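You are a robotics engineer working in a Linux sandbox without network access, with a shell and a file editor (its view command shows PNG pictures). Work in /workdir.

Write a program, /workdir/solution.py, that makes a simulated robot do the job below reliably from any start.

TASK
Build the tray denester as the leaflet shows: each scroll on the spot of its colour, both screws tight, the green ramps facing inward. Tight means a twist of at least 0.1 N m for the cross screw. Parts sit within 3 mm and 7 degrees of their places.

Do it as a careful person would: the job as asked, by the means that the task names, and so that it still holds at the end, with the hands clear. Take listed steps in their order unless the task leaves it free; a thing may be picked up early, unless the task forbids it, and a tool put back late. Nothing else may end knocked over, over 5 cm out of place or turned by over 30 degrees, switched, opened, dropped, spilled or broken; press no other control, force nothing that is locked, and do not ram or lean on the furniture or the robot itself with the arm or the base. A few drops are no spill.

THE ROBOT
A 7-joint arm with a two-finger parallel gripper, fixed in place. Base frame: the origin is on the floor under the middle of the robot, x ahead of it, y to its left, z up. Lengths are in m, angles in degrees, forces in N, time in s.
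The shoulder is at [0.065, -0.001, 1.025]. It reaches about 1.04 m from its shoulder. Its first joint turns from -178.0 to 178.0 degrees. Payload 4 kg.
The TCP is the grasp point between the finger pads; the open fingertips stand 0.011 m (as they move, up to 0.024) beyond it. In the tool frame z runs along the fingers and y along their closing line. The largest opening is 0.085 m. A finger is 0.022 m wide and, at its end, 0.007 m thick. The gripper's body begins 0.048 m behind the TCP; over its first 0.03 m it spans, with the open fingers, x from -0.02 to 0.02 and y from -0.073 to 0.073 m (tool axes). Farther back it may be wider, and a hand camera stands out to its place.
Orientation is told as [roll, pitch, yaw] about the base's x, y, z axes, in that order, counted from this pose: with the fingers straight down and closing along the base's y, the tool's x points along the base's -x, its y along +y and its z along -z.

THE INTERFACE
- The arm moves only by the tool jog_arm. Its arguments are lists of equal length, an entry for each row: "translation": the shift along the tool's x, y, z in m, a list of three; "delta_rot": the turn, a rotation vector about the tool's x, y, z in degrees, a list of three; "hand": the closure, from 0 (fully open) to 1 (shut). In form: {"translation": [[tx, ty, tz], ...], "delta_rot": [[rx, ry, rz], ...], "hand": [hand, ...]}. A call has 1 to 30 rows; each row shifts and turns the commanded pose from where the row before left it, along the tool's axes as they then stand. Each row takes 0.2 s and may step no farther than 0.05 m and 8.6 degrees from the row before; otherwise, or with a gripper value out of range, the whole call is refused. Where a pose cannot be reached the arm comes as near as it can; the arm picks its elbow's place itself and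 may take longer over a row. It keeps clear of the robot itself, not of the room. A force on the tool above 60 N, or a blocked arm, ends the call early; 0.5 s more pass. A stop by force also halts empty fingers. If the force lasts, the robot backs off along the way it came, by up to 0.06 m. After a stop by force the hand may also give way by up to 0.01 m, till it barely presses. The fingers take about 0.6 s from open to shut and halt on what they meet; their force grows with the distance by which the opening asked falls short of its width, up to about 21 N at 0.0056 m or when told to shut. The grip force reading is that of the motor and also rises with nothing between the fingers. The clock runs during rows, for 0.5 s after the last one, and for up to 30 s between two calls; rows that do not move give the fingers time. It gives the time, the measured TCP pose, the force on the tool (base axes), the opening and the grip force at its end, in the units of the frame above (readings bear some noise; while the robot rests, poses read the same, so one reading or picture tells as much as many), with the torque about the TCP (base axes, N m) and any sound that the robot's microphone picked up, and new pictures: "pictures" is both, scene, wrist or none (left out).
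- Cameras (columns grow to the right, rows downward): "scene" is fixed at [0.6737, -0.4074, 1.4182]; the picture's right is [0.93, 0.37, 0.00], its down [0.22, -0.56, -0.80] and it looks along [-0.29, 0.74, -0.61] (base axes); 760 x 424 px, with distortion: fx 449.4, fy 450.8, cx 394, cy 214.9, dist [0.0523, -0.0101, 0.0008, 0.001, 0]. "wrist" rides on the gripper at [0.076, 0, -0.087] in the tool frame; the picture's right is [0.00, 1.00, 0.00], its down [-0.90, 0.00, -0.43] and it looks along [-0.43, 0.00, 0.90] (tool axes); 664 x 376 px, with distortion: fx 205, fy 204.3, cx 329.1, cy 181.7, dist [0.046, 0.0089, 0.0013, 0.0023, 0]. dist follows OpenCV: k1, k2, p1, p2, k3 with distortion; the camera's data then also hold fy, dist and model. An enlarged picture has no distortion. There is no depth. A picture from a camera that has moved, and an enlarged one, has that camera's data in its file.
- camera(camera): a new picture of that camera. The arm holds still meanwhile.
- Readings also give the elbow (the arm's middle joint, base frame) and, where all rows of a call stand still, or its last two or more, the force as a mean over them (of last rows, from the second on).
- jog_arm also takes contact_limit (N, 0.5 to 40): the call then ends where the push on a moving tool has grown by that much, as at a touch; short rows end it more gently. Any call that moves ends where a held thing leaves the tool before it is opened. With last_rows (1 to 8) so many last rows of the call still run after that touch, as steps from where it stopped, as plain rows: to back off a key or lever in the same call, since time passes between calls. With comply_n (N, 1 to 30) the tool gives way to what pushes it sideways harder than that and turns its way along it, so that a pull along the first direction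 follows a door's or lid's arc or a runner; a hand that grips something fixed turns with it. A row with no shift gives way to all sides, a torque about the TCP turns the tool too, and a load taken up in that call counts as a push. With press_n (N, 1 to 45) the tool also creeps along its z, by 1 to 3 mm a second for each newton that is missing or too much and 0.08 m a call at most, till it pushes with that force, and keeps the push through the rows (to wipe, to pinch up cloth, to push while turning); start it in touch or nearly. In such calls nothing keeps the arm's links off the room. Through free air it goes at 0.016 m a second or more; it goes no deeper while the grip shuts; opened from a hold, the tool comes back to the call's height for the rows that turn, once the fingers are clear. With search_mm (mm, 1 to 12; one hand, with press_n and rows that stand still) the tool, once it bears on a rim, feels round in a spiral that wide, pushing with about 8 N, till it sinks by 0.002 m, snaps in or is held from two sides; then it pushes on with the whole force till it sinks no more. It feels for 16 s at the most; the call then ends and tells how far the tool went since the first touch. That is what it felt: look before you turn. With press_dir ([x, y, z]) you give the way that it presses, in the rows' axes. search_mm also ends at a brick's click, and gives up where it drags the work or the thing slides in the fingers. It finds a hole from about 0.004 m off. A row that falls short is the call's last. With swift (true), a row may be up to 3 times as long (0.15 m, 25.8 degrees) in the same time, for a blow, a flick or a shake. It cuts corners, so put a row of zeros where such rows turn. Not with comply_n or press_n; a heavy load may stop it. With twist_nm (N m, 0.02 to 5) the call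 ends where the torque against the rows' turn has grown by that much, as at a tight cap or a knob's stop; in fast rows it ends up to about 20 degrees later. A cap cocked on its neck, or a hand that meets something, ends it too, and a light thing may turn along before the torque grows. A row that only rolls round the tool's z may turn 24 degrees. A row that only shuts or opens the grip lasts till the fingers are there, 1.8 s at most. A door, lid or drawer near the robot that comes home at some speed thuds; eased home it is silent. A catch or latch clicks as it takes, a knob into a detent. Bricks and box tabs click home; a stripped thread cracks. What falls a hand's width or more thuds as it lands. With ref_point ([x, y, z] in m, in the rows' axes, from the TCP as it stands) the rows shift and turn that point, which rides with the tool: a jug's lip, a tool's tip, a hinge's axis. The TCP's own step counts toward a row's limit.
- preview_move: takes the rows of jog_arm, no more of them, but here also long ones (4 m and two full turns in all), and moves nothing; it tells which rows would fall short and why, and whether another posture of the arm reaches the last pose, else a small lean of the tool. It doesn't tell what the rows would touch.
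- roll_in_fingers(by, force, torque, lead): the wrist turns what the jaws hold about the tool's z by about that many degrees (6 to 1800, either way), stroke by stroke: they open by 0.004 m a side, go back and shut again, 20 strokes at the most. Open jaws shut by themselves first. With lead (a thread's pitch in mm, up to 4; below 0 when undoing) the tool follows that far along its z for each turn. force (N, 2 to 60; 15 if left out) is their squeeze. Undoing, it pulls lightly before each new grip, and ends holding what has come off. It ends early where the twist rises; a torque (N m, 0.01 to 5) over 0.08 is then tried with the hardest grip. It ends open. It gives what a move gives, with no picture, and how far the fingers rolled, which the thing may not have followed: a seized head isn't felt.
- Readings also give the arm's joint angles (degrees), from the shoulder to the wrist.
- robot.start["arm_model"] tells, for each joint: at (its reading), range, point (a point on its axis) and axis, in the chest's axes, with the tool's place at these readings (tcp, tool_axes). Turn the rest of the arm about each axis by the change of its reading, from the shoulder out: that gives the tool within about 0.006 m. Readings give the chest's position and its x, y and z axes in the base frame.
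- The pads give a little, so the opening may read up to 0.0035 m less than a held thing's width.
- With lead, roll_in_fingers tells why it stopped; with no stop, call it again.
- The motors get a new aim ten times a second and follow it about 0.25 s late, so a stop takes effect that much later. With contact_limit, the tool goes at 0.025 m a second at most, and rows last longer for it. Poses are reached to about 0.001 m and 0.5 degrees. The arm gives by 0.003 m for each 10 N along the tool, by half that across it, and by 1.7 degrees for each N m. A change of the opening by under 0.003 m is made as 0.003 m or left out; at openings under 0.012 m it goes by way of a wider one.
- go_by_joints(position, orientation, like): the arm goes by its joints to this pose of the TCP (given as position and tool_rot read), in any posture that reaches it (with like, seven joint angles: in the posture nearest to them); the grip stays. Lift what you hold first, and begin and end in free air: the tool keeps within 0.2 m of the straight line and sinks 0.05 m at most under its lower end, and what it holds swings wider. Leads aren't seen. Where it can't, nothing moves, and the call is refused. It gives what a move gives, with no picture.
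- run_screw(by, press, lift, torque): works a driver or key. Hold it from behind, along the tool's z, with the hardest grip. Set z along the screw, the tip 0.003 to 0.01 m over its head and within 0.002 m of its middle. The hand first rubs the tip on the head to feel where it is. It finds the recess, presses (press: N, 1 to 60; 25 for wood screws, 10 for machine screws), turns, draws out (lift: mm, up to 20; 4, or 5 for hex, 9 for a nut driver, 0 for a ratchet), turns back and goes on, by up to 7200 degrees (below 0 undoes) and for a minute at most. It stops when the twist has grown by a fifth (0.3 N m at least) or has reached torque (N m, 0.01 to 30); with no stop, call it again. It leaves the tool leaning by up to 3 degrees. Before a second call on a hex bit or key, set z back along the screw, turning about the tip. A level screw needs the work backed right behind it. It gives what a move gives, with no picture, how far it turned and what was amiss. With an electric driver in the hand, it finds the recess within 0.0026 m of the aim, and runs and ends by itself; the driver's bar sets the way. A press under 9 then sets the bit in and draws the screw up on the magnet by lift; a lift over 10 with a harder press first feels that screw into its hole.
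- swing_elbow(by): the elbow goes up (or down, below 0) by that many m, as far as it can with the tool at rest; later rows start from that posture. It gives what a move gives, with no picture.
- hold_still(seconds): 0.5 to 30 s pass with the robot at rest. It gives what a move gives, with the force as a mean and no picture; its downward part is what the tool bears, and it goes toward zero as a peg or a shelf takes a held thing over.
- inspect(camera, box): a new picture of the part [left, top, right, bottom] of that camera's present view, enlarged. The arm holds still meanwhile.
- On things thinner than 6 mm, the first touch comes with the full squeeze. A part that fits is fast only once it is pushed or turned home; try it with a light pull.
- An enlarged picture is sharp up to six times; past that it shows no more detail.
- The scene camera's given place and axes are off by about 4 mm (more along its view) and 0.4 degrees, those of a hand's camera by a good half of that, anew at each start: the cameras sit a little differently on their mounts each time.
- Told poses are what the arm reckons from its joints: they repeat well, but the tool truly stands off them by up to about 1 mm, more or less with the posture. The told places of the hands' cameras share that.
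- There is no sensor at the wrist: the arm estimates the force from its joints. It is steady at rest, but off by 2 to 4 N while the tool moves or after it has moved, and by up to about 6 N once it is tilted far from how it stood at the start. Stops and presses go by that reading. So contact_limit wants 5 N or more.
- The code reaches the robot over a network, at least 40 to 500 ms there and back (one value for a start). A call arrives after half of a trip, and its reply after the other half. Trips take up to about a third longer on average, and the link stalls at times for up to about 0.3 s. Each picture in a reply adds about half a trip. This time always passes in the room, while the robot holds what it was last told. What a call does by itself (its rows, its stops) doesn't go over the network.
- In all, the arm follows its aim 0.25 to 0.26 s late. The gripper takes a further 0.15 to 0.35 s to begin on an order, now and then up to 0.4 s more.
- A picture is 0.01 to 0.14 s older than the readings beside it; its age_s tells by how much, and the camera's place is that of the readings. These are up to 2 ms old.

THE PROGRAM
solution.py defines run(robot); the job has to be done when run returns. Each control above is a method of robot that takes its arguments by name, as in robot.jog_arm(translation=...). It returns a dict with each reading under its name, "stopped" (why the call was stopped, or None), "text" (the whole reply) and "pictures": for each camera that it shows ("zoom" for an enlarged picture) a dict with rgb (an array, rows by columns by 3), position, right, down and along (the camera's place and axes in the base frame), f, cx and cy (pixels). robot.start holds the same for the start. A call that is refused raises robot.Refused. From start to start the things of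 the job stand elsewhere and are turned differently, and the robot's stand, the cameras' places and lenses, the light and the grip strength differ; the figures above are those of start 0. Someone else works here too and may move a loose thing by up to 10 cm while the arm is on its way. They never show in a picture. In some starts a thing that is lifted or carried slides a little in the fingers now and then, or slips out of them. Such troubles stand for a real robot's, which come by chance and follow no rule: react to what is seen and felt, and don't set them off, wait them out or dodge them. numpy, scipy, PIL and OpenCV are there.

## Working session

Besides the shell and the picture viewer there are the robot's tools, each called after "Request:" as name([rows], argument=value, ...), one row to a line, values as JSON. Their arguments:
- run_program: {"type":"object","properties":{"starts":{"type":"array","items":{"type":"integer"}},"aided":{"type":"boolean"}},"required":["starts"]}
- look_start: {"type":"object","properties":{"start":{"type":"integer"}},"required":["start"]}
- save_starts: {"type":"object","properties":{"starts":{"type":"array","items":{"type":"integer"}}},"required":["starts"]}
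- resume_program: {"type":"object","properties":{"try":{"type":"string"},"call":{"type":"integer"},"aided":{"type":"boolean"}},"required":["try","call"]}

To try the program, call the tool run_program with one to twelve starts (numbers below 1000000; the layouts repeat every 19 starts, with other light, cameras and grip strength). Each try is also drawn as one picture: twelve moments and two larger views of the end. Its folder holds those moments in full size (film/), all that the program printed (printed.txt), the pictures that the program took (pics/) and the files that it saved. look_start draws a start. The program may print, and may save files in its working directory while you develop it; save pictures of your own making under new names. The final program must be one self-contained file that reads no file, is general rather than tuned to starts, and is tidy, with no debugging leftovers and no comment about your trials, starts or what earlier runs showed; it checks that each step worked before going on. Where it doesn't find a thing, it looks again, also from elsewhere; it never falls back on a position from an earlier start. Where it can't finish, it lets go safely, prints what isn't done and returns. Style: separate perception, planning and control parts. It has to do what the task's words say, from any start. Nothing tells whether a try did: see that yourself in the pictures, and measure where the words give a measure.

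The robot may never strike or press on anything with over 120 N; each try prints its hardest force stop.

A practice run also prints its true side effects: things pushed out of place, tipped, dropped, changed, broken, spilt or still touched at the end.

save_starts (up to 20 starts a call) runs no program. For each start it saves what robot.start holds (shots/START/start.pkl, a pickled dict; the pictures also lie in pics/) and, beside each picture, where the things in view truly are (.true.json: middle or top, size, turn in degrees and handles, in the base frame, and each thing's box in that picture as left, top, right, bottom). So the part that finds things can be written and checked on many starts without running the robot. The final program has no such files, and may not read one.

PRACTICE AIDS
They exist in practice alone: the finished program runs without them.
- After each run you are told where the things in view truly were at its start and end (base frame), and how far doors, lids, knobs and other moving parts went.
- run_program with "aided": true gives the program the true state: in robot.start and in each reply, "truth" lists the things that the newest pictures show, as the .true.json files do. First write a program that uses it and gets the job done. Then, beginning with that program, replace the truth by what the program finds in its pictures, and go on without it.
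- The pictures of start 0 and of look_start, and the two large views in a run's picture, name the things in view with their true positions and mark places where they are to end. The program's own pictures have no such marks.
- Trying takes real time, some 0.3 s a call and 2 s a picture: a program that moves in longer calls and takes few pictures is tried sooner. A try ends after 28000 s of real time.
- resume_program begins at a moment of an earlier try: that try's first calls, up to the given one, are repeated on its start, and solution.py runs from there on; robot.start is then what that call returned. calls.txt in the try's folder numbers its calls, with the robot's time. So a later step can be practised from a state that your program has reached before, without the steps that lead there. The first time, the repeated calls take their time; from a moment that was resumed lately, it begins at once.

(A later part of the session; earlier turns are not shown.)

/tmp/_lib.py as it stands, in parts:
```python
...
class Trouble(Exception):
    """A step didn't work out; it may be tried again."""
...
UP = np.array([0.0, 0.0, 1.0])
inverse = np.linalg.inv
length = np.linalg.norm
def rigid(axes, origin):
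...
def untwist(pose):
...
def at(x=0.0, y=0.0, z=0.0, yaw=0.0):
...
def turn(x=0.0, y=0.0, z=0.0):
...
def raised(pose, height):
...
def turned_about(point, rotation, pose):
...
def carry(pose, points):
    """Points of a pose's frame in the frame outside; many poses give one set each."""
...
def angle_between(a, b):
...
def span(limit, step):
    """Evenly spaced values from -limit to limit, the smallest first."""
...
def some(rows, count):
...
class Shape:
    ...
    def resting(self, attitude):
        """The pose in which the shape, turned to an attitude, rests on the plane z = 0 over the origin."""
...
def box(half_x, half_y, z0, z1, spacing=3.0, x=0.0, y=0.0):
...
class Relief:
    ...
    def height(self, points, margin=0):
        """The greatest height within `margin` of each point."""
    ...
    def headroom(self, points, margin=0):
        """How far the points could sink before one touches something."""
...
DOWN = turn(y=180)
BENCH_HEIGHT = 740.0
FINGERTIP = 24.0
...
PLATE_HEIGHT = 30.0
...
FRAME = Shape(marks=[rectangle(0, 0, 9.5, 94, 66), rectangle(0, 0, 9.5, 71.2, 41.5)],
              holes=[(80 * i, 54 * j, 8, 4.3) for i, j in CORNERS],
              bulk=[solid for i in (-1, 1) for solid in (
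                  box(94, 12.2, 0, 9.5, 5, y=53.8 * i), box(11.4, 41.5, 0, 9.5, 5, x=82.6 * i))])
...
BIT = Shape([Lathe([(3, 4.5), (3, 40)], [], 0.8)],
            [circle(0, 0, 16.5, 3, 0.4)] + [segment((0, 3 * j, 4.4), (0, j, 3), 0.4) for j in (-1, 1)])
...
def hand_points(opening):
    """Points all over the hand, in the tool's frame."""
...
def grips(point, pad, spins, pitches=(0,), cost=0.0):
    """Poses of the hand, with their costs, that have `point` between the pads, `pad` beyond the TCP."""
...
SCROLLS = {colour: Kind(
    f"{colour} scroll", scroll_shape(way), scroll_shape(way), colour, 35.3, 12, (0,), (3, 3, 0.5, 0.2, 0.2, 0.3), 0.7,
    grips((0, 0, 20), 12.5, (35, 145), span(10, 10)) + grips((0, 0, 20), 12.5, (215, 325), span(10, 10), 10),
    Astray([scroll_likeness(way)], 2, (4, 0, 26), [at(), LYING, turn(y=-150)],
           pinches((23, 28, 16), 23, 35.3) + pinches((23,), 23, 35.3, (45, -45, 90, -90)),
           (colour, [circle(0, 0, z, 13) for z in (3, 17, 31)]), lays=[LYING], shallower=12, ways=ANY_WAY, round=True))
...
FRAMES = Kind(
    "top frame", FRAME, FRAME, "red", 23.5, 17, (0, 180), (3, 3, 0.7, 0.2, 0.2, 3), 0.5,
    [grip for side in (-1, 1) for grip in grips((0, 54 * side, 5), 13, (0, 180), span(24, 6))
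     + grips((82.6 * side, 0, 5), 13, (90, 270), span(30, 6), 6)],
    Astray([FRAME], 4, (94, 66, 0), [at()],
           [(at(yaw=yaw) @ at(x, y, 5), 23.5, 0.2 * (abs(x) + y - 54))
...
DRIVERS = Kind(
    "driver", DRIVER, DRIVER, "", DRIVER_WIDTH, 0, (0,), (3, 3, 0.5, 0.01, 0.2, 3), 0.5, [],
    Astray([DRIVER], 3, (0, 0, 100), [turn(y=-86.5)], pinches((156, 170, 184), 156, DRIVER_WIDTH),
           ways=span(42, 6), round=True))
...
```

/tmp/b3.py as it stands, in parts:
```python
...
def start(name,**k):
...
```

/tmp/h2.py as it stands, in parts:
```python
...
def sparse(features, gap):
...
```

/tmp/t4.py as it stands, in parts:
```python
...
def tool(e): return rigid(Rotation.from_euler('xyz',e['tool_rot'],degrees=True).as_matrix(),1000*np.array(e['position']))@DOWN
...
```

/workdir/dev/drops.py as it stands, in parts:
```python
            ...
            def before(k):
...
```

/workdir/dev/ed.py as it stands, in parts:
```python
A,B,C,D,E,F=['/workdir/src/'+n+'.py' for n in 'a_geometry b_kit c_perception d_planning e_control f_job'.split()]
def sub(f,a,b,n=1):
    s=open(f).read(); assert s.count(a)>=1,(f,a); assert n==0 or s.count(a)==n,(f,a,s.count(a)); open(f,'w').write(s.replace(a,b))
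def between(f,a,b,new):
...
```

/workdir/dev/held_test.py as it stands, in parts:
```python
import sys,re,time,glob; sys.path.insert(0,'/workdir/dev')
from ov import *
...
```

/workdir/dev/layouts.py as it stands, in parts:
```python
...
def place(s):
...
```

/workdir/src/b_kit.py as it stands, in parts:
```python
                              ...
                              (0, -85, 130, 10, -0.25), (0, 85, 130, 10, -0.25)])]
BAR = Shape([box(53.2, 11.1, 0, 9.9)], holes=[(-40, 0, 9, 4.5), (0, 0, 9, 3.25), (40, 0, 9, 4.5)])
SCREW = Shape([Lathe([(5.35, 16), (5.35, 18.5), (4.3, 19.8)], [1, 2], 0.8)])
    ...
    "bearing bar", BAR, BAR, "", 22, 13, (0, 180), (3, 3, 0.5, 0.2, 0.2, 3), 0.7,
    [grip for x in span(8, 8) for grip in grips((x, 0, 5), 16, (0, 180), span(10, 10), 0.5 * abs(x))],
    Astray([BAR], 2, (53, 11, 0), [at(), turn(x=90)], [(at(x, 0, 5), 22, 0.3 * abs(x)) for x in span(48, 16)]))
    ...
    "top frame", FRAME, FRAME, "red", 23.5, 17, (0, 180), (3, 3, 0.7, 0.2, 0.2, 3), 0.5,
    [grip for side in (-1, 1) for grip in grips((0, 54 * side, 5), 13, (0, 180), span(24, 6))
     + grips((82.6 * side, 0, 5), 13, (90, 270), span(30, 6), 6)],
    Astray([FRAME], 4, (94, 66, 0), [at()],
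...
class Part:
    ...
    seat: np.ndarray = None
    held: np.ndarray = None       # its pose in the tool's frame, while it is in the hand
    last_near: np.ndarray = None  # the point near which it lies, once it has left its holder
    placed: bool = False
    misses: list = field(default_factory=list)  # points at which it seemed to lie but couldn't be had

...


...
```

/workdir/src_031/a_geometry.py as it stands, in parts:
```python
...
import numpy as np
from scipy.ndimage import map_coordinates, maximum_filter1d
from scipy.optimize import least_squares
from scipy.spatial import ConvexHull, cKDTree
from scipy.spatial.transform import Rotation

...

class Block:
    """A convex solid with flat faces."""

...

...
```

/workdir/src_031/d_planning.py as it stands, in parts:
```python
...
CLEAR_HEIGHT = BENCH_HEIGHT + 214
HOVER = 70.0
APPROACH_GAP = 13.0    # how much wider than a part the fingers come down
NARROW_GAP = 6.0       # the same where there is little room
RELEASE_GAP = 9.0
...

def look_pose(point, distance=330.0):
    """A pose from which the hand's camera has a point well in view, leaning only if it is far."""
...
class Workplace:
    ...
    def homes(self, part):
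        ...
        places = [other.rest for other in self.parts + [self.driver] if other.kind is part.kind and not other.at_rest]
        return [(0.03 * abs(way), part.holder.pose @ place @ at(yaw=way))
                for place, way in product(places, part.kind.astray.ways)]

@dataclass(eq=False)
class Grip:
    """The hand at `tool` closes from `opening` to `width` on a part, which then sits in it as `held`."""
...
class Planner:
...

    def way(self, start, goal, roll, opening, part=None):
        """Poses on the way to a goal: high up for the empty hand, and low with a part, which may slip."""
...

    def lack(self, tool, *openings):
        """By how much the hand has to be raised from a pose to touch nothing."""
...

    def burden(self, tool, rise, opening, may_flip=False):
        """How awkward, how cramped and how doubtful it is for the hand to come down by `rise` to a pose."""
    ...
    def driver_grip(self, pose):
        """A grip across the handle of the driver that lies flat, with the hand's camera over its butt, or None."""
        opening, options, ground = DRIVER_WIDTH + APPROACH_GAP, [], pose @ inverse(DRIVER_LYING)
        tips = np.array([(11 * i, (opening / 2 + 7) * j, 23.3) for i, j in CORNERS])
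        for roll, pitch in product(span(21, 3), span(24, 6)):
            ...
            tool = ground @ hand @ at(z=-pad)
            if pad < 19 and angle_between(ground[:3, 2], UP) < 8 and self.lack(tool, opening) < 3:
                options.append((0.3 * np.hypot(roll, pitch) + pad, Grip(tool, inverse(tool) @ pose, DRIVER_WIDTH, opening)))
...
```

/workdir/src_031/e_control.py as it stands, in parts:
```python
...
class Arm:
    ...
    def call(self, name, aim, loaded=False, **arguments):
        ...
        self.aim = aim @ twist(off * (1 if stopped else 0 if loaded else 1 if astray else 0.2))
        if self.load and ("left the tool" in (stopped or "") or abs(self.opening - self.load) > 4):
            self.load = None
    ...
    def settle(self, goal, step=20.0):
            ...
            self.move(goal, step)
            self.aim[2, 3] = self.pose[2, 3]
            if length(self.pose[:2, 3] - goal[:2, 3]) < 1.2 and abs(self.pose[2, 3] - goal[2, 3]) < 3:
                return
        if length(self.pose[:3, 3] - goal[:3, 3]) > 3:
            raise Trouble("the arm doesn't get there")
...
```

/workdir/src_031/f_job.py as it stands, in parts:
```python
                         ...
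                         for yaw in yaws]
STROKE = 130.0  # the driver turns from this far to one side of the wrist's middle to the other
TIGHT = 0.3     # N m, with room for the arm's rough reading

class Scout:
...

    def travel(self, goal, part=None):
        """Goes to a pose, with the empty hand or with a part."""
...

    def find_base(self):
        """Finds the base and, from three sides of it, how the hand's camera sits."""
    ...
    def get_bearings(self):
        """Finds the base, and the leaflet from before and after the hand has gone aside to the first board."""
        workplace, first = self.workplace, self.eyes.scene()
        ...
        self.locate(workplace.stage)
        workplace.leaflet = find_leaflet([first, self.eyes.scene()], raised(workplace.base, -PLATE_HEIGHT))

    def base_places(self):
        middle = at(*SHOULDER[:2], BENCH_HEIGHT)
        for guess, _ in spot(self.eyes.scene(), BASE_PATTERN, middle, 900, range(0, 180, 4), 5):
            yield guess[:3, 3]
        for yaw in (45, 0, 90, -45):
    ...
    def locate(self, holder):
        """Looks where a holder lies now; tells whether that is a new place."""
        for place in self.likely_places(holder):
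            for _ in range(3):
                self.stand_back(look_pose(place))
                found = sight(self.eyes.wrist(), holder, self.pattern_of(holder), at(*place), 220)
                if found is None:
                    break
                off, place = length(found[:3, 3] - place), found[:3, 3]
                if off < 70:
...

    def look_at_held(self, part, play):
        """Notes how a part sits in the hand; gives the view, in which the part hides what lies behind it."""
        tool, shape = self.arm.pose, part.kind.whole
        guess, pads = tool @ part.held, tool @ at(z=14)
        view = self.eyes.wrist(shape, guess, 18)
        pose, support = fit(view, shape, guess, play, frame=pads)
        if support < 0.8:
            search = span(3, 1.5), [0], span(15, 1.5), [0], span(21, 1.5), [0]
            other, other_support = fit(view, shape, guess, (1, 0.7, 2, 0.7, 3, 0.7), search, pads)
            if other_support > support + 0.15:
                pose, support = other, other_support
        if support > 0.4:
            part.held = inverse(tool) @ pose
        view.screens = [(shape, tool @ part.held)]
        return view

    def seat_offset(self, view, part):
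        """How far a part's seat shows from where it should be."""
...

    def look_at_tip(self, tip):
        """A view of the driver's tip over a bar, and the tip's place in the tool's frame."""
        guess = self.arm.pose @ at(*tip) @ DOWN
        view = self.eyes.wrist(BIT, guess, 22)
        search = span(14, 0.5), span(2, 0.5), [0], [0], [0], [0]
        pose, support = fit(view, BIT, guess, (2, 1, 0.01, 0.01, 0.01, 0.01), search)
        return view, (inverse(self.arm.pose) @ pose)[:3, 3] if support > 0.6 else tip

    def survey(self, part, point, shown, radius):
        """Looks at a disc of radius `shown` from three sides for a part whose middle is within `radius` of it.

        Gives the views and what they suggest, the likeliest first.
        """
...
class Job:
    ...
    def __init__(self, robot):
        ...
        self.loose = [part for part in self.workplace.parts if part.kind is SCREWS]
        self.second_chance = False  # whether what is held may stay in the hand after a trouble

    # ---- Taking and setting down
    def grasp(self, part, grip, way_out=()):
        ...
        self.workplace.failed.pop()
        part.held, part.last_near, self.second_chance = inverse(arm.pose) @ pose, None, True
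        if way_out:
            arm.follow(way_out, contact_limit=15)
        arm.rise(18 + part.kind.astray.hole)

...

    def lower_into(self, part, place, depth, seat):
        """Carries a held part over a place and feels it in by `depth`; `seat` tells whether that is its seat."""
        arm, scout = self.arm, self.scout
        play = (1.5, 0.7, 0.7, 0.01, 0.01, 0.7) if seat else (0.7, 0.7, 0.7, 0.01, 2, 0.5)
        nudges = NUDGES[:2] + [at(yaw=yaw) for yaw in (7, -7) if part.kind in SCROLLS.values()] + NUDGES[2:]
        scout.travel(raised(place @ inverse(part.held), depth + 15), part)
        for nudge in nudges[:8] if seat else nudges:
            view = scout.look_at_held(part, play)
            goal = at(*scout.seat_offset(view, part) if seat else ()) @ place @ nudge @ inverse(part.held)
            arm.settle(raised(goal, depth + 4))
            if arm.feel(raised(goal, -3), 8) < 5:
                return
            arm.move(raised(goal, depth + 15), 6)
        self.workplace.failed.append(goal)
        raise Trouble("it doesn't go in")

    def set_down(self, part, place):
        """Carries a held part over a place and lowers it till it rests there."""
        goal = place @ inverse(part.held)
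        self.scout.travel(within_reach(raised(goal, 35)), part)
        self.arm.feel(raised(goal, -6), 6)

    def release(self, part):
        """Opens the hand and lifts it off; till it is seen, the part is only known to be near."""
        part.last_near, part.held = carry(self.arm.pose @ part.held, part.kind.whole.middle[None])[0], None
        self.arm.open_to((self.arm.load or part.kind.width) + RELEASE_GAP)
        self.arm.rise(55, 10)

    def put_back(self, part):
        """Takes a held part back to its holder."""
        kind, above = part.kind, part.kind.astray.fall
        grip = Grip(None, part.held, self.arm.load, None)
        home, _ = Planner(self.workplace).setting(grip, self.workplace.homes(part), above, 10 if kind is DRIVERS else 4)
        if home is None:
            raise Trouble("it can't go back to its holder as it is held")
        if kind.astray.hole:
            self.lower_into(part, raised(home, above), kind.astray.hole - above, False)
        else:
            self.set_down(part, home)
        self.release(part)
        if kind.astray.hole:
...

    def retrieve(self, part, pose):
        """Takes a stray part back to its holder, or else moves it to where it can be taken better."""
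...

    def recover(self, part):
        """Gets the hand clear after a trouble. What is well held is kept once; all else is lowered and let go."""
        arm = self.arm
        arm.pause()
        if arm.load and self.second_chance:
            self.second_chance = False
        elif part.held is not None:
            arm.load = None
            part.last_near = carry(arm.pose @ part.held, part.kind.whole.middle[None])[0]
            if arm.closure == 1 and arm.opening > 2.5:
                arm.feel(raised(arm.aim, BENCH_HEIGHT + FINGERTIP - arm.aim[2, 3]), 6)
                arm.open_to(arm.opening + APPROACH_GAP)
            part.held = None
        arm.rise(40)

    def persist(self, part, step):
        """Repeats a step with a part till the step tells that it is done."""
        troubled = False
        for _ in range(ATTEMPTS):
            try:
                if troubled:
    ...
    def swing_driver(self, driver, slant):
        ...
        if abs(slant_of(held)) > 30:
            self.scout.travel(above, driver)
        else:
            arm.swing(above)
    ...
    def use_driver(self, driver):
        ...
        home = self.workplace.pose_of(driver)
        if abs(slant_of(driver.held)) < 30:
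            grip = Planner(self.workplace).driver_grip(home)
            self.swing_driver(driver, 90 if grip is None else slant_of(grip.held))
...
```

```bash
cd /workdir && awk '/== PART 15/,/== PART 8/' runs/031_start48/log.txt | grep -v "Tz\|go<travel\|swing_elbow" | cut -c1-175 | head -120 | sed 's/F \[.*\] j/j/' | sed -n '1,125p' | grep -v "go<move.*xxx" | cut -c1-150
```

```text
== PART 15 driver call 171
172 t440  open_to<find [410.3, 283.1, 895.6] [0.6, 0.0, 4.8] w44.9 j [65, 100, -41, 65, -175]   
   fit sight DRIVER pic 45 sup 0.76 d [0.1, 4.2, -0.0, 0.0, 0.0, -5.5] at [703.6, 276.5, 746.5]
   fit sight DRIVER pic 45 sup 0.22 d [1.3, -4.0, 0.0, 0.0, -0.0, 0.3] at [828.1, -10.6, 746.5]
177 t450  open_to<pick [686.1, 113.7, 983.4] [-0.1, 0.0, -169.6] w44.9 j [24, 41, -18, 90, 8]   
   fit look_at DRIVER pic 46 sup 0.62 d [-0.5, 1.1, -0.2, -0.0, 0.1, 0.1] at [702.5, 275.6, 746.0]
180 t456  go<move [757.5, 129.8, 801.8] [0.0, 0.1, 110.6] w44.9 j [33, 28, -31, 83, -71]   
181 t459  feel<grasp [757.6, 129.6, 765.9] [0.0, 0.1, 110.5] w44.9 j [32, 30, -31, 79, -70]   
182 t461  open_to<close_on [758.0, 129.5, 767.3] [-0.1, 0.1, 110.6] w33.1 j [32, 30, -31, 79, -70]   
183 t462  go<move [757.5, 129.3, 784.1] [-0.1, 0.2, 110.5] w33.1 j [32, 30, -31, 81, -71]   
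186 t473  go<move [442.9, 341.8, 914.4] [-0.2, 57.6, -45.2] w33.1 j [-30, 72, -27, 79, 122]   
187 t474  go<move [457.4, 327.8, 915.5] [0.2, 57.6, -44.9] w33.1 j [-28, 70, -27, 82, 123]   
188 t480  swing_driver<use_driver [494.1, 291.6, 939.8] [0.1, -0.6, -44.9] w31.5 j [-10, 79, 7, 66, 95]   
189 t481  go<move [492.8, 292.0, 1002.2] [0.0, 0.0, -44.8] w31.5 j [-11, 72, 6, 76, 96]   
190 t483  go<swing [513.8, 362.1, 997.5] [-0.1, -0.1, -44.8] w31.5 j [-9, 57, 6, 82, 92]   
   fit look_at_tip BIT pic 47 sup 0.96 d [0.4, 0.0, -0.0, 0.0, 0.0, 0.0] at [514.6, 361.8, 829.5]
192 t484  go<move [513.7, 361.7, 994.4] [-0.1, -0.1, -44.8] w31.5 j [-9, 58, 6, 82, 92]   
193 t485  feel<gauge [513.5, 361.5, 987.4] [-0.1, -0.1, -44.8] w31.5 j [-10, 59, 6, 81, 92] STOP stopped in row 6: the force on the tool changed by as
   fit look_at_tip BIT pic 48 sup 0.98 d [1.3, 0.0, 0.0, 0.0, 0.0, -0.0] at [515.2, 360.2, 814.9]
   fit gauge SCREW pic 48 sup 0.99 d [0.7, 0.3, 0.0, -0.0, -0.0, -0.0] at [502.1, 373.9, 800.4]
195 t487  go<move [513.4, 361.9, 1001.9] [0.0, 0.0, -44.8] w31.5 j [-10, 57, 6, 83, 92]   
196 t488  go<swing [500.9, 373.7, 999.5] [0.0, 0.2, -9.6] w31.5 j [-18, 57, 11, 83, 123]   
197 t489  go<move [501.1, 373.6, 999.6] [0.0, 0.2, -9.7] w31.5 j [-18, 57, 11, 83, 122]   
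198 t491  feel<drive [500.4, 374.1, 991.5] [0.0, 0.3, -9.7] w31.5 j [-18, 58, 12, 82, 122] STOP stopped in row 5: the force on the tool changed by as 
199 t492  drive<<genexpr> [500.3, 374.2, 991.5] [0.0, 0.2, -9.7] w31.5 j [-18, 58, 12, 82, 122]   
200 t498  drive<<genexpr> [502.1, 372.5, 990.8] [0.1, 0.2, 90.1] w31.5 j [39, 60, -25, 85, -113]   
201 t500  go<move [502.0, 372.8, 999.6] [0.1, 0.2, 90.1] w31.5 j [39, 59, -25, 86, -114]   
202 t504  go<swing [502.4, 373.0, 999.3] [0.2, -0.3, -136.4] w31.5 j [9, 58, -6, 83, 7]   
203 t508  go<swing [501.1, 372.6, 999.5] [-0.1, 0.2, -10.0] w31.5 j [-18, 57, 11, 83, 122]   
204 t509  go<move [501.5, 373.5, 998.9] [-0.1, 0.2, -10.1] w31.5 j [-18, 57, 11, 83, 122]   
205 t511  feel<drive [501.0, 373.8, 991.7] [0.1, 0.5, -10.0] w31.5 j [-18, 58, 11, 82, 122] STOP stopped in row 6: the force on the tool changed by as
206 t512  drive<<genexpr> [500.9, 373.8, 991.7] [0.1, 0.5, -10.0] w31.5 j [-18, 58, 11, 82, 122]   
207 t519  drive<<genexpr> [501.7, 372.0, 990.1] [0.0, 0.0, 90.4] w31.5 j [39, 60, -25, 84, -113]   
208 t521  go<move [502.5, 372.4, 999.2] [-0.2, 0.0, 90.3] w31.5 j [39, 59, -25, 85, -113]   
209 t525  go<swing [502.0, 372.0, 999.0] [0.1, 0.0, -136.1] w31.5 j [9, 58, -5, 82, 7]   
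210 t529  go<swing [501.5, 372.9, 999.0] [-0.2, 0.5, -9.7] w31.5 j [-18, 57, 11, 83, 123]   
211 t530  go<move [501.3, 373.2, 999.4] [-0.2, 0.5, -9.8] w31.5 j [-18, 57, 11, 83, 123]   
212 t532  feel<drive [500.7, 373.4, 990.0] [0.2, 0.5, -9.7] w31.5 j [-18, 59, 11, 81, 122] STOP stopped in row 6: the force on the tool changed by as 
213 t533  drive<<genexpr> [500.2, 373.9, 990.1] [0.1, 0.2, -9.7] w31.5 j [-18, 59, 12, 81, 122]   
214 t540  drive<<genexpr> [501.9, 371.7, 989.0] [0.1, 0.0, 90.2] w31.5 j [40, 61, -26, 84, -113]   
215 t541  go<move [502.3, 371.4, 999.7] [-0.2, -0.1, 90.2] w31.5 j [40, 59, -25, 85, -113]   
216 t548  go<swing [512.9, 361.3, 1002.8] [-0.2, 0.1, -45.1] w31.5 j [-9, 56, 6, 83, 92]   
   fit look_at_tip BIT pic 49 sup 0.88 d [3.2, -0.0, 0.0, -0.0, -0.0, -0.0] at [516.2, 358.0, 830.3]
218 t549  go<move [511.4, 362.8, 1000.4] [0.0, 0.8, -45.3] w31.5 j [-9, 57, 5, 83, 92]   
219 t551  feel<gauge [512.0, 362.7, 986.9] [0.0, 0.8, -45.2] w31.5 j [-10, 59, 5, 80, 92] STOP stopped in row 7: the force on the tool changed by as m
   fit look_at_tip BIT pic 50 sup 0.87 d [-0.2, -0.0, 0.0, 0.0, -0.0, -0.0] at [514.1, 361.4, 814.9]
   fit gauge SCREW pic 50 sup 1.00 d [0.3, 0.4, 0.0, 0.0, -0.0, -0.0] at [501.9, 374.4, 800.4]
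221 t552  go<move [511.9, 362.7, 1001.6] [0.0, 0.8, -45.2] w31.5 j [-10, 57, 5, 83, 92]   
222 t555  go<swing [498.8, 374.5, 998.3] [-0.1, 0.7, -10.1] w31.5 j [-18, 57, 11, 83, 122]   
223 t555  go<move [498.8, 374.4, 998.5] [-0.1, 0.6, -10.1] w31.5 j [-18, 57, 11, 83, 122]   
224 t557  feel<drive [498.3, 374.8, 992.0] [-0.1, 0.7, -10.1] w31.5 j [-18, 58, 11, 82, 122] STOP stopped in row 5: the force on the tool changed by a
225 t558  drive<<genexpr> [498.2, 374.9, 992.0] [-0.1, 0.6, -10.1] w31.5 j [-18, 58, 11, 82, 122]   
226 t564  drive<<genexpr> [500.7, 372.6, 989.2] [-0.3, 0.4, 90.1] w31.5 j [40, 61, -25, 84, -113]   
227 t566  go<move [502.0, 371.3, 998.8] [-0.4, 0.8, 90.1] w31.5 j [40, 59, -25, 86, -114]   
228 t570  go<swing [500.6, 372.8, 998.8] [0.3, -0.3, -136.1] w31.5 j [10, 58, -6, 82, 7]   
229 t574  go<swing [498.6, 374.1, 999.3] [-0.3, 0.7, -10.2] w31.5 j [-17, 57, 11, 84, 122]   
230 t576  go<move [499.7, 373.8, 998.9] [-0.3, 0.7, -10.0] w31.5 j [-17, 57, 11, 84, 123]   
231 t578  feel<drive [499.6, 373.4, 989.3] [0.2, 0.3, -9.5] w31.5 j [-17, 59, 11, 81, 123] STOP stopped in row 6: the force on the tool changed by as 
232 t579  drive<<genexpr> [499.5, 373.5, 989.3] [0.2, 0.3, -9.5] w31.5 j [-17, 59, 11, 81, 123]   
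233 t584  drive<<genexpr> [504.7, 372.3, 987.7] [-0.1, 0.6, 151.0] w31.5 j [26, 60, -16, 81, -58] STOP stopped in row 24: the torque grew by the amoun
234 t585  drive<<genexpr> [505.2, 372.9, 987.7] [0.2, 0.5, 151.0] w31.5 j [26, 59, -16, 82, -58]   
239 t590  drive<<genexpr> [505.6, 372.7, 987.7] [0.2, 0.4, 145.8] w31.5 j [27, 59, -17, 82, -63]   
244 t595  drive<<genexpr> [505.7, 372.7, 987.7] [0.1, 0.4, 148.9] w31.5 j [26, 59, -16, 82, -60]   
245 t597  go<move [504.7, 372.9, 999.0] [0.1, 0.4, 148.9] w31.5 j [26, 58, -16, 84, -60]   
246 t600  go<swing [450.2, 306.4, 1000.1] [0.0, 0.1, -100.9] w0.0 j [1, 78, 0, 73, 41] STOP stopped in row 16: the held thing left the tool; the comma
>> The driver: it has slipped from the fingers.
248 t604  go<move [449.4, 306.2, 1040.4] [0.0, 0.1, -100.9] w0.0 j [1, 73, 0, 80, 41]   
249 t605  open_to<search [449.4, 306.2, 1040.4] [0.0, 0.1, -100.9] w84.9 j [1, 73, 0, 80, 41]   
   fit sight BOARD pic 51 sup 0.97 d [0.2, -0.0, -0.0, 0.0, 0.0, 0.0] at [121.8, 473.9, 739.9]
   fit sight BOARD pic 51 sup 0.44 d [-11.0, 7.4, -0.0, 0.0, -0.0, 8.0] at [189.7, 409.2, 739.9]
   fit sight BOARD pic 51 sup 0.15 d [-7.1, -12.5, 0.0, -0.0, 0.0, -0.5] at [22.4, 486.6, 739.9]
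   fit sight BOARD pic 52 sup 0.98 d [-1.1, 0.2, -0.0, 0.0, -0.0, 0.4] at [630.7, 8.5, 739.9]
   fit sight FRAME pic 54 sup 1.00 d [-1.5, -0.8, -0.0, -0.0, -0.0, 0.3] at [283.5, 596.9, 751.9]
   fit sight FRAME pic 54 sup 0.18 d [-1.0, -11.9, -0.0, -0.0, 0.0, -0.9] at [169.1, 520.7, 751.9]
   fit sight FRAME pic 54 sup 0.28 d [0.3, -2.3, 0.0, -0.0, 0.0, -0.4] at [400.4, 670.9, 751.9]
   REC driver pic 55 r140 0.78 [416, 381, 800] ax[-0.13, 0.99, -0.04] off4 ; 0.78 [416, 381, 800] ax[-0.13, 0.99, -0.03] off4
   REC driver pic 58 r62 0.80 [416, 382, 800] ax[-0.12, 0.99, -0.03] off3 ; 0.80 [416, 381, 800] ax[-0.13, 0.99, -0.03] off3
271 t711  open_to<pick [359.9, 400.0, 955.0] [0.0, -0.1, -18.0] w44.9 j [-28, 82, 16, 68, 95]   
   fit look_at DRIVER pic 61 sup 0.54 d [-0.2, 0.4, 0.2, -0.0, -0.0, -0.0] at [428.9, 281.0, 803.2]
274 t716  go<move [405.0, 438.7, 851.8] [15.1, -11.0, -84.6] w44.9 j [-4, 80, 25, 58, 20]   
275 t719  feel<grasp [405.3, 438.9, 816.6] [15.1, -11.0, -84.6] w44.9 j [-4, 81, 26, 54, 18]   
276 t721  open_to<close_on [405.3, 439.0, 816.7] [15.1, -10.9, -84.6] w33.6 j [-4, 81, 26, 54, 18]   
277 t722  go<move [405.7, 438.9, 835.1] [15.1, -10.9, -84.6] w33.6 j [-4, 81, 26, 56, 19]   
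280 t731  go<move [451.1, 334.6, 922.6] [-0.3, 53.7, -45.2] w33.6 j [-17, 72, -33, 83, 126]   
281 t732  go<move [465.6, 319.9, 922.4] [0.4, 54.1, -44.7] w33.6 j [-17, 69, -32, 85, 127]   
282 t738  swing_driver<use_driver [494.5, 290.6, 948.5] [0.0, -0.5, -45.1] w33.1 j [0, 78, 0, 67, 100]   
283 t739  go<move [494.2, 291.8, 1010.0] [-0.2, 0.0, -45.1] w33.1 j [0, 71, 0, 78, 100]   
284 t740  go<swing [425.7, 272.1, 1005.1] [0.4, -0.2, -44.6] w33.1 j [-2, 87, 1, 70, 97]   
   fit look_at_tip BIT pic 62 sup 0.67 d [9.8, -2.7, -0.0, 0.0, 0.0, 0.0] at [429.3, 262.3, 828.9]
286 t742  go<move [422.5, 277.5, 1003.6] [0.6, 1.0, -45.0] w33.1 j [-2, 87, 0, 70, 97]   
287 t744  feel<gauge [423.2, 277.7, 991.9] [0.6, 0.9, -45.0] w33.1 j [0, 88, 0, 68, 98] STOP stopped in row 7: the force on the tool changed by as muc
   fit look_at_tip BIT pic 63 sup 0.43 d [-2.9, -0.1, -0.0, 0.0, -0.0, 0.0] at [422.7, 272.8, 815.0]
   fit gauge SCREW pic 63 sup 0.95 d [0.6, 0.4, 0.0, 0.0, -0.0, -0.0] at [411.7, 283.5, 800.4]
289 t745  go<move [422.1, 278.1, 1006.3] [0.7, 1.0, -45.0] w33.1 j [-1, 86, 0, 70, 98]   
290 t747  go<swing [407.0, 288.3, 1003.8] [0.7, 1.0, -11.3] w33.1 j [-9, 87, 2, 70, 127]   
291 t747  go<move [406.9, 288.6, 1003.9] [0.8, 1.0, -11.4] w33.1 j [-9, 87, 2, 70, 126]   
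292 t749  feel<drive [407.5, 288.6, 992.1] [0.8, 0.9, -10.9] w33.1 j [-9, 88, 2, 68, 127] STOP stopped in row 6: the force on the tool changed by as m
293 t750  drive<<genexpr> [407.9, 288.9, 992.0] [0.7, 0.9, -10.9] w33.1 j [-9, 88, 2, 69, 127]   
294 t759  drive<<genexpr> [408.7, 278.0, 987.3] [0.9, 1.0, 89.3] w35.2 j [49, 90, -20, 73, -109]   
295 t761  go<move [408.5, 278.4, 1003.8] [0.9, 0.9, 89.4] w35.2 j [49, 88, -19, 75, -109]   
296 t765  go<swing [407.4, 283.4, 1003.4] [-0.5, -0.6, -137.1] w33.6 j [17, 88, -7, 71, 10]   
297 t769  go<swing [407.1, 288.2, 1003.4] [0.4, 1.0, -10.8] w33.6 j [-8, 87, 2, 71, 127]   
298 t770  go<move [407.0, 288.1, 1003.6] [0.4, 1.0, -10.9] w33.6 j [-8, 87, 2, 71, 127]   
299 t772  feel<drive [407.2, 288.9, 990.4] [1.0, 0.8, -10.9] w33.6 j [-8, 89, 2, 68, 127] STOP stopped in row 6: the force on the tool changed by as m
300 t772  drive<<genexpr> [407.3, 288.9, 990.1] [1.1, 0.7, -10.9] w33.6 j [-8, 89, 2, 68, 127]   
301 t779  drive<<genexpr> [410.8, 279.0, 990.3] [-0.8, 0.8, 89.4] w33.6 j [50, 91, -20, 71, -109]   
302 t781  go<move [408.7, 278.7, 1003.5] [0.3, 0.9, 89.4] w33.6 j [50, 89, -20, 75, -109]   
303 t785  go<swing [407.1, 284.4, 1002.8] [-0.4, -0.6, -137.0] w33.6 j [19, 88, -8, 71, 11]   
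304 t789  go<swing [407.4, 289.5, 1003.9] [0.6, 1.1, -10.8] w33.6 j [-7, 86, 1, 71, 127]   
305 t790  go<move [406.9, 288.5, 1003.2] [0.5, 1.1, -10.9] w33.6 j [-7, 87, 1, 71, 127]   
306 t792  feel<drive [406.4, 289.4, 990.4] [0.5, 1.1, -10.9] w33.6 j [-7, 88, 2, 69, 127]   
307 t793  drive<<genexpr> [406.6, 289.6, 990.4] [0.5, 1.1, -10.9] w33.6 j [-7, 88, 2, 69, 127]   
308 t800  drive<<genexpr> [407.8, 278.3, 985.8] [0.8, 1.2, 89.1] w35.2 j [53, 90, -22, 73, -107]   
309 t802  go<move [407.7, 279.2, 1003.9] [0.7, 0.9, 89.3] w35.2 j [53, 88, -21, 76, -108]   
310 t806  go<swing [415.3, 279.6, 1005.7] [-0.6, -0.1, -154.2] w35.2 j [24, 87, -10, 72, -2]   
311 t810  go<swing [422.3, 278.9, 1007.0] [0.4, 1.2, -45.1] w35.2 j [2, 86, -2, 71, 99]   
   fit look_at_tip BIT pic 64 sup 0.73 d [12.6, -2.8, -0.0, 0.0, -0.0, -0.0] at [429.7, 261.2, 829.7]
313 t811  go<move [417.8, 285.6, 1005.3] [1.1, 2.5, -45.0] w35.2 j [1, 87, -3, 70, 99]   
314 t812  go<move [417.2, 284.6, 1003.7] [1.1, 2.6, -45.0] w35.2 j [1, 87, -3, 70, 100]   
315 t814  feel<gauge [418.0, 285.0, 991.0] [1.1, 2.6, -45.0] w34.7 j [1, 88, -3, 68, 100] STOP stopped in row 8: the force on the tool changed by as m
```

```bash
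cd /workdir && cat > /tmp/e1.py <<'EOF'
import sys; sys.path.insert(0,'/workdir/dev')
from ed import *
# ---------- geometry / kit
sub(A,"from scipy.ndimage import map_coordinates, maximum_filter1d\n","from scipy.ndimage import gaussian_filter1d, grey_closing, map_coordinates, maximum_filter1d\n")
sub(A,"from scipy.spatial import ConvexHull, cKDTree\n","from scipy.sparse import coo_matrix\nfrom scipy.sparse.csgraph import dijkstra\nfrom scipy.spatial import ConvexHull, cKDTree\n")
sub(A,'''class Block:''','''def cheapest_path(points, prices, first, last, reach):
    """The cheapest path between two of some points, by steps within `reach` in x and y; `prices` are for each mm."""
    a, b = cKDTree(points[:, :2]).query_pairs(reach, output_type="ndarray").T
    costs = length(points[a] - points[b], axis=1) * (prices[a] + prices[b])
    graph = coo_matrix((costs, (a, b)), shape=(len(points), len(points))).tocsr()
    onward, path = dijkstra(graph, directed=False, indices=last, return_predecessors=True)[1], [first]
    while path[-1] != last:
        path.append(onward[path[-1]])
    return points[path]


class Block:''')
sub(B,'''holes=[(-40, 0, 9, 4.5), (0, 0, 9, 3.25), (40, 0, 9, 4.5)])''','''holes=[(-40, 0, 9, 4.5), (0, 0, 9, 3.25), (40, 0, 9, 4.5)],
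            hollow=box(56, 24, -35, 2))''')
sub(B,"grips((x, 0, 5), 16, (0, 180)","grips((x, 0, 5), 14, (0, 180)")
sub(B,"grips((0, 54 * side, 5), 13,","grips((0, 54 * side, 5), 9.5,")
sub(B,"grips((82.6 * side, 0, 5), 13,","grips((82.6 * side, 0, 5), 9.5,")
sub(B,'''    held: np.ndarray = None       # its pose in the tool's frame, while it is in the hand
''','''    held: np.ndarray = None       # its pose in the tool's frame, while it is in the hand
    firm: bool = True             # whether that pose is known well
    shown: float = 0.0            # the best support that a picture has given to it
''')
# ---------- planning
sub(D,'''HOVER = 70.0
''','''HOVER = 70.0
CLEARANCE = 7.0        # a part is carried this low, so that a slip does it no harm
''')
sub(D,'''def look_pose(point''','''def joined(corners, step):
    """Poses within reach on the straight ways from each corner to the next."""
    return [within_reach(pose) for a, b in zip(corners, corners[1:]) for pose in route(a, b, step)]


def has_slid(before, after):
    """Whether a part sits clearly otherwise in the fingers than before."""
    return (abs(untwist(at(z=-14) @ after @ inverse(before) @ at(z=14))) > (2.5, 2.5, 2, 4, 4, 4)).any()


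def sunk(part, tool, opening):
    """How low a part that has given way may hang in the fingers; the frame swings down once they are on its faces."""
    pose, pads = tool @ part.held, (tool @ at(z=14))[:3, 3]
    if part.kind is FRAMES and opening < 15 and pose[2, 2] > 0.7:
        aside = tool[:3, 1] * np.sign(part.held[1, 3])
        pose = turned_about(pads, 90 * np.cross(UP, aside), pose)
    return inverse(tool) @ raised(pose, -20)


def look_pose(point''')
between(D,'''        return [(0.03 * abs(way), part.holder.pose @ place @ at(yaw=way))''','''@dataclass(eq=False)
class Grip''','''        lies = [(0.03 * abs(way), at(yaw=way)) for way in part.kind.astray.ways]
        if part.kind is FRAMES and not part.firm:
            lies += [(0.5 * tilt, at(yaw=way) @ FRAME.resting(turn(*tilt * axis)))
                     for way, tilt, axis in product((0, 180), (25, 40, 55), np.r_[np.eye(3)[:2], -np.eye(3)[:2]])]
        return [(cost, part.holder.pose @ place @ lie) for place, (cost, lie) in product(places, lies)]


''')
between(D,'''    def way(self, start, goal''','''    def lack(self''','''    def way(self, start, goal, roll, opening):
        """Poses on the way of the empty hand, high up."""
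        track = [start] + route(start, goal, 30, roll)
        poses = self.skimming(track, hand_points(round(opening)), 15, CLEAR_HEIGHT - FINGERTIP)
        return joined([start, poses[0]] + poses + [poses[-1], goal], 45)

    def low_way(self, start, goal, roll, opening, part):
        """The legs of the way on which a held part has the least far to fall; each climb ends a leg."""
        body = carry(part.held, part.kind.whole.surface)
        points, middle = np.vstack([hand_points(round(opening)), body]), body.mean(0)
        drooping = points - 0.03 * length(np.cross(points, start[2, :3]), axis=1)[:, None] * start[2, :3]
        ends = carry(np.array([start, goal]), middle[None])[:, 0]
        turns = [start] + route(start, goal, length((goal - start)[:3, 3]) / 100 + 1e-3, roll)
        turns = np.array([rigid(pose[:3, :3], -pose[:3, :3] @ middle) for pose in turns])
        path = self.valley(ends, turns, points, body)
        passed = np.r_[0, np.cumsum(length(np.diff(path, axis=0), axis=1) + 1e-6)]
        swing = sum(length(untwist(inverse(a) @ b)[3:]) for a, b in zip(turns, turns[1:]))
        marks = np.linspace(0, passed[-1], 2 + int(max(passed[-1] / 13, swing / 6)))
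        places = np.column_stack([np.interp(marks, passed, column) for column in path.T])
        shares = np.sort(share_of_way(places, ends)) if passed[-1] > 30 else marks / marks[-1]
        poses = [at(*place, BENCH_HEIGHT - 200) @ turns[round(share * (len(turns) - 1))] for place, share in zip(places, shares)]
        poses = self.skimming([at(z=start[2, 3] - 150 - pose[2, 3]) @ pose for pose in poses], drooping, CLEARANCE, 0)
        climbs = np.diff([carry(pose, middle[None])[0, 2] for pose in poses]) > 4
        stops = [0] + [k + 2 for k in range(2, len(climbs) - 2) if climbs[k] and not climbs[k + 1]] + [len(poses) + 1]
        corners = [start] + poses + [goal]
        return [joined(corners[a:b + 1], 20) for a, b in zip(stops, stops[1:])]

    def valley(self, ends, turns, points, body):
        """The path, in x and y, of a carried body's middle that keeps it lowest over what is under it.

        `points` are those of the hand and the body, and `turns` bring them about that middle as it goes along.
        """
        low, high = ends.min(0) - 130, ends.max(0) + 130
        cells = np.array(list(product(np.arange(low[0], high[0], 10), np.arange(low[1], high[1], 10), [0.0])))
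        stages, prices = np.round(8 * share_of_way(cells, ends)), np.zeros(len(cells))
        for stage in np.unique(stages):
            chosen, pose = stages == stage, turns[round(stage / 8 * (len(turns) - 1))]
            places, around, under = cells[chosen][:, None], carry(pose, points[::2]), carry(pose, some(body, 60))
            heights = (self.relief.height(places + around, 13) - around[:, 2]).max(1) + CLEARANCE
            ground = self.relief.height(places + under)
            fall = heights + under[:, 2].min() - ground.mean(1) + ground.std(1)
            cells[chosen, 2] = heights
            far = length(cells[chosen] + wrist_of(pose), axis=1)
            prices[chosen] = 1 + (fall / 10) ** 2 + 30 * ((far > REACH) | (far < 340))
        toward_edge = np.maximum(-90 - carry(inverse(self.workplace.base), cells)[:, 1], 0)
        first, last = cKDTree(cells[:, :2]).query(ends[:, :2])[1]
        path = cheapest_path(cells, prices + (toward_edge / 15) ** 2, first, last, 15)
        path = np.vstack([ends[:1], path[1:-1], ends[1:]])[:, :2]
        return gaussian_filter1d(np.pad(path, ((6, 6), (0, 0)), "reflect", reflect_type="odd"), 1.5, axis=0)[6:-6]

    def skimming(self, poses, points, clearance, floor):
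        """Poses, raised till points of the tool's frame pass over the relief by a clearance, and over a floor."""
        for _ in range(2):
            moved = [carry(within_reach(pose), points) for pose in poses]
            needed = [pose[2, 3] + max(clearance - self.relief.headroom(there, 6), floor - there[:, 2].min(), 0)
                      for pose, there in zip(poses, moved)]
            heights = grey_closing(maximum_filter1d(needed, 3), 3)
            poses = [raised(pose, height - pose[2, 3]) for pose, height in zip(poses, heights)]
        return poses

''')
sub(D,'''def has_slid(''','''def share_of_way(points, ends):
    """How far along points are between two ends, from 0 to 1, as seen from above."""
    behind, ahead = (length(points[:, :2] - end[:2], axis=1) + 1e-6 for end in ends)
    return behind / (behind + ahead)


def has_slid(''')
sub(D,"if pad < 19 and angle_between(ground[:3, 2], UP) < 8 and self.lack(tool, opening) < 3:","if pad < 19 and self.lack(tool, opening) < 3:")
sub(D,'''        tips = np.array([(11 * i''','''        if ground[2, 3] > BENCH_HEIGHT + 6 or angle_between(ground[:3, 2], UP) > 8:
            return None
        tips = np.array([(11 * i''')
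sub(D,"of the driver that lies flat, with","of the driver that lies on the bench, with")
EOF
python /tmp/e1.py; sed -n '/def low_way/,/def valley/p' src/d_planning.py | head -5
```

```text
    def low_way(self, start, goal, roll, opening, part):
        """The legs of the way on which a held part has the least far to fall; each climb ends a leg."""
        body = carry(part.held, part.kind.whole.surface)
        points, middle = np.vstack([hand_points(round(opening)), body]), body.mean(0)
        drooping = points - 0.03 * length(np.cross(points, start[2, :3]), axis=1)[:, None] * start[2, :3]
```

```bash
cd /workdir && cat > /tmp/e1.py <<'EOF'
import sys; sys.path.insert(0,'/workdir/dev')
from ed import *
between(D,'''        poses = [at(*place, BENCH_HEIGHT - 200)''','''        climbs = np.diff''','''        poses = [at(*place, BENCH_HEIGHT) @ turns[round(share * (len(turns) - 1))] for place, share in zip(places, shares)]
        poses = self.skimming(poses, drooping, CLEARANCE)
''')
sub(D,"def skimming(self, poses, points, clearance, floor):","def skimming(self, poses, points, clearance, floor=0.0):")
# ---------- control
sub(E,"abs(self.opening - self.load) > 4):","abs(self.opening - self.load) > min(4, self.load / 4)):")
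sub(E,'''            self.aim[2, 3] = self.pose[2, 3]
''','''            self.aim[2, 3] = self.pose[2, 3]
            if length(self.reading["force"]) > 14:
                raise Trouble("something is in the way")
''')
# ---------- job
sub(F,"STROKE = 130.0","STROKE = 128.0")
between(F,'''    def travel(self, goal, part=None):''','''    def find_base(self):''','''    def travel(self, goal):
        """Takes the empty hand to a pose."""
        arm = self.arm
        if arm.contorted:
            arm.straighten()
        arm.go(Planner(self.workplace).way(arm.aim, goal, arm.roll, arm.opening))
        arm.lift_elbow()

    def bring(self, part, place, above):
        """Carries a held part to above a place, and sees before each leg of the way whether it has slid."""
        arm, legs = self.arm, None
        while legs != []:
            held = self.look_at_held(part, IN_HAND)[0] if part.firm else part.held
            slid = has_slid(part.held, held)
            if slid or legs is None:
                part.held = held if slid else part.held
                planner, goal = Planner(self.workplace), place @ inverse(part.held)
                if slid and not planner.has_room(goal, arm.opening):
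                    raise Trouble("it has slid in the fingers")
                legs = planner.low_way(arm.aim, raised(goal, above), arm.roll, arm.opening, part)
            arm.go(legs.pop(0))
        arm.lift_elbow()

    def stand_back(self, pose):
        """Goes to a pose to look from, or to above it if something stands there."""
        planner = Planner(self.workplace)
        self.travel(within_reach(planner.skimming([pose], hand_points(round(self.arm.opening)), 15)[0]))

''')
sub(F,'''TIGHT = 0.3 ''','''IN_HAND = (1.5, 0.7, 0.7, 0.01, 0.01, 0.7)  # how far a part may sit from where it was gripped
TIGHT = 0.3 ''')
sub(F,'''        """Finds the base, and the leaflet from before and after the hand has gone aside to the first board."""''','''        """Finds all that stands on the bench; the leaflet from before and after the hand has gone aside to a board."""''')
sub(F,'''raised(workplace.base, -PLATE_HEIGHT))

    def base_places''','''raised(workplace.base, -PLATE_HEIGHT))
        for holder in sorted(workplace.holders[1:], key=lambda holder: holder.shape is not FRAME):
            with suppress(Trouble):
                self.locate(holder)

    def base_places''')
sub(F,'''                if found is None:
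                    break
''','''                if found is None or any(length(found[:3, 3] - other) < 120 for other in twins):
                    break
''')
sub(F,'''        """Looks where a holder lies now; tells whether that is a new place."""
''','''        """Looks where a holder lies now; tells whether that is a new place."""
        twins = [other.pose[:3, 3] for other in self.workplace.holders
                 if other is not holder and other.shape is holder.shape and other.pose is not None]
''')
between(F,'''    def look_at_held(self''','''    def seat_offset(''','''    def look_at_held(self, part, play):
        """How a part sits in the hand, and the view, in which the part hides what lies behind it."""
        tool, shape = self.arm.pose, part.kind.whole
        view = self.eyes.wrist(shape, tool @ part.held, 18)
        pose, support = fit_held(view, part.kind, tool @ part.held, play)
        held = inverse(tool) @ pose if support > 0.4 else part.held
        if support < part.shown * (0.7 if has_slid(part.held, held) else 0.5):
            part.firm = False
            raise Trouble("it has shifted in the fingers")
        part.shown = max(part.shown, support)
        view.screens = [(shape, tool @ held)]
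        return held, view

''')
between(F,'''    def look_at_tip(self''','''    def survey(''','''    def look_at_tip(self, tip):
        """A view of the driver's tip over a bar, and the tip's place in the tool's frame."""
        guess = self.arm.pose @ at(*tip) @ DOWN
        view = self.eyes.wrist(BIT, guess, 22)
        search = span(14, 0.5), span(10, 0.5), [0], [0], [0], [0]
        pose, support = fit(view, BIT, guess, (2, 1, 0.01, 0.01, 0.01, 0.01), search)
        tip = (inverse(self.arm.pose) @ pose)[:3, 3] if support > 0.6 else tip
        if abs(tip[1]) > 5:
            raise Trouble("it sits askew in the fingers")
        return view, tip

''')
sub(F,'''        self.second_chance = False  # whether what is held may stay in the hand after a trouble
''','''        self.chances = 0  # after how many more troubles what is held may stay in the hand
''')
sub(F,'''        part.held, part.last_near, self.second_chance = inverse(arm.pose) @ pose, None, True
''','''        part.held, part.firm, part.shown, part.last_near = inverse(arm.pose) @ pose, True, 0.0, None
        self.chances = 2
''')
sub(F,"arm.rise(18 + part.kind.astray.hole)","arm.rise(CLEARANCE + 1 + part.kind.astray.hole)")
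between(F,'''    def lower_into(self''','''    def retrieve(''','''    def lower_into(self, part, place, depth, seat):
        """Carries a held part over a place and feels it in by `depth`; `seat` tells whether that is its seat."""
        arm, scout = self.arm, self.scout
        nudges = NUDGES[:2] + [at(yaw=yaw) for yaw in (7, -7) if part.kind in SCROLLS.values()] + NUDGES[2:]
        scout.bring(part, place, depth + CLEARANCE)
        for nudge in nudges[:8] if seat else nudges:
            held, view = scout.look_at_held(part, IN_HAND if seat else (0.7, 0.7, 0.7, 0.01, 2, 0.5))
            slid, part.held = has_slid(part.held, held), held
            goal = at(*scout.seat_offset(view, part) if seat else ()) @ place @ nudge @ inverse(held)
            if slid:
                if not Planner(self.workplace).has_room(goal, arm.opening):
                    raise Trouble("it has slid in the fingers")
                arm.rise(max(goal[2, 3] + depth + CLEARANCE - arm.aim[2, 3], 0))
            arm.settle(raised(goal, depth + 4))
            if arm.feel(raised(goal, -3), 8) < 5:
                return
            arm.move(raised(goal, depth + CLEARANCE), 6)
        self.workplace.failed.append(goal)
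        raise Trouble("it doesn't go in")

    def set_down(self, part, place):
        """Carries a held part over a place and lowers it till it rests there."""
        self.scout.bring(part, place, CLEARANCE + 3)
        self.arm.feel(raised(place @ inverse(part.held), -6 if part.firm else -45), 6)

    def release(self, part):
        """Opens the hand and takes it off; till it is seen, the part is only known to be near."""
        arm = self.arm
        part.last_near, part.held = carry(arm.pose @ part.held, part.kind.whole.middle[None])[0], None
        arm.open_to((arm.load or part.kind.width) + RELEASE_GAP)
        if abs(arm.aim[2, 1]) > 0.4:
            arm.move(arm.aim @ at(z=-30), 6)
        arm.rise(55, 10)

    def put_back(self, part):
        """Takes a held part back to its holder, and into its hole there if it is known how it is held."""
        astray, arm = part.kind.astray, self.arm
        above, here = astray.fall if part.firm else astray.hole, (arm.pose @ part.held)[:3, 3]
        homes = [(cost + 0.05 * length(home[:3, 3] - here), home) for cost, home in self.workplace.homes(part)]
        slack = 10 if part.kind is DRIVERS else 4
        home, _ = Planner(self.workplace).setting(Grip(None, part.held, arm.load, None), homes, above, slack)
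        if home is None:
            raise Trouble("it can't go back to its holder as it is held")
        if astray.hole and part.firm:
            self.lower_into(part, raised(home, above), astray.hole - above, False)
            self.release(part)
            part.rest, part.last_near = inverse(part.holder.pose) @ home, None
        else:
            self.set_down(part, raised(home, above))
            self.release(part)

''')
between(F,'''    def recover(self''','''    def persist(''','''    def recover(self, part):
        """Gets the hand clear after a trouble. What it still holds is kept, to be put back, or lowered and let go."""
        arm = self.arm
        arm.pause()
        holds = part.held is not None and arm.closure == 1 and arm.opening > 2.5
        if holds and self.chances > 0:
            self.chances -= 1
            if not (arm.load and part.firm):
                part.held, part.firm, arm.load = sunk(part, arm.pose, arm.opening), False, arm.opening
            arm.rise(CLEARANCE)
            return
        arm.load = None
        if part.held is not None:
            part.last_near, part.held = carry(arm.pose @ part.held, part.kind.whole.middle[None])[0], None
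        if holds:
            arm.feel(raised(arm.aim, BENCH_HEIGHT + FINGERTIP - arm.aim[2, 3]), 6)
            arm.open_to(arm.opening + APPROACH_GAP)
        arm.rise(40)

''')
sub(F,"        self.second_chance = False\n        self.recover(part)","        self.chances = 0\n        self.recover(part)")
sub(F,"self.scout.travel(above, driver)\n","self.scout.bring(driver, above @ held, 0)\n")
sub(F,"        if abs(slant_of(driver.held)) < 30:\n            grip","        if driver.firm and abs(slant_of(driver.held)) < 30:\n            grip")
sub(D,'''    def burden(self''','''    def has_room(self, tool, opening):
        """Whether the hand can get to a pose and open there."""
        return strain(tool, 20, True) < NEVER and self.lack(tool, opening, opening + RELEASE_GAP) < 4

    def burden(self''')
EOF
python /tmp/e1.py; sed -n '/def swing_driver/,/def gauge/p' src/f_job.py; dev/build.sh dev/x_trace.py
```

```text
    def swing_driver(self, driver, slant):
        """Swings the driver between the pads to a slant."""
        arm, held = self.arm, driver.held
        above, beside, *swing = pivot_poses(self.workplace.base, held, slant)
        if abs(slant_of(held)) > 30:
            self.scout.bring(driver, above @ held, 0)
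        else:
            arm.swing(above)
        arm.settle(beside, 10)
        arm.move(swing[0], 5)
        arm.follow(swing[1:])
        driver.held = turned_about(pivot_of(held), (0, slant_of(held) - slant, 0), held)
        arm.rise(62, 15)

    def gauge(self, driver, screw):
2361 solution.py
```

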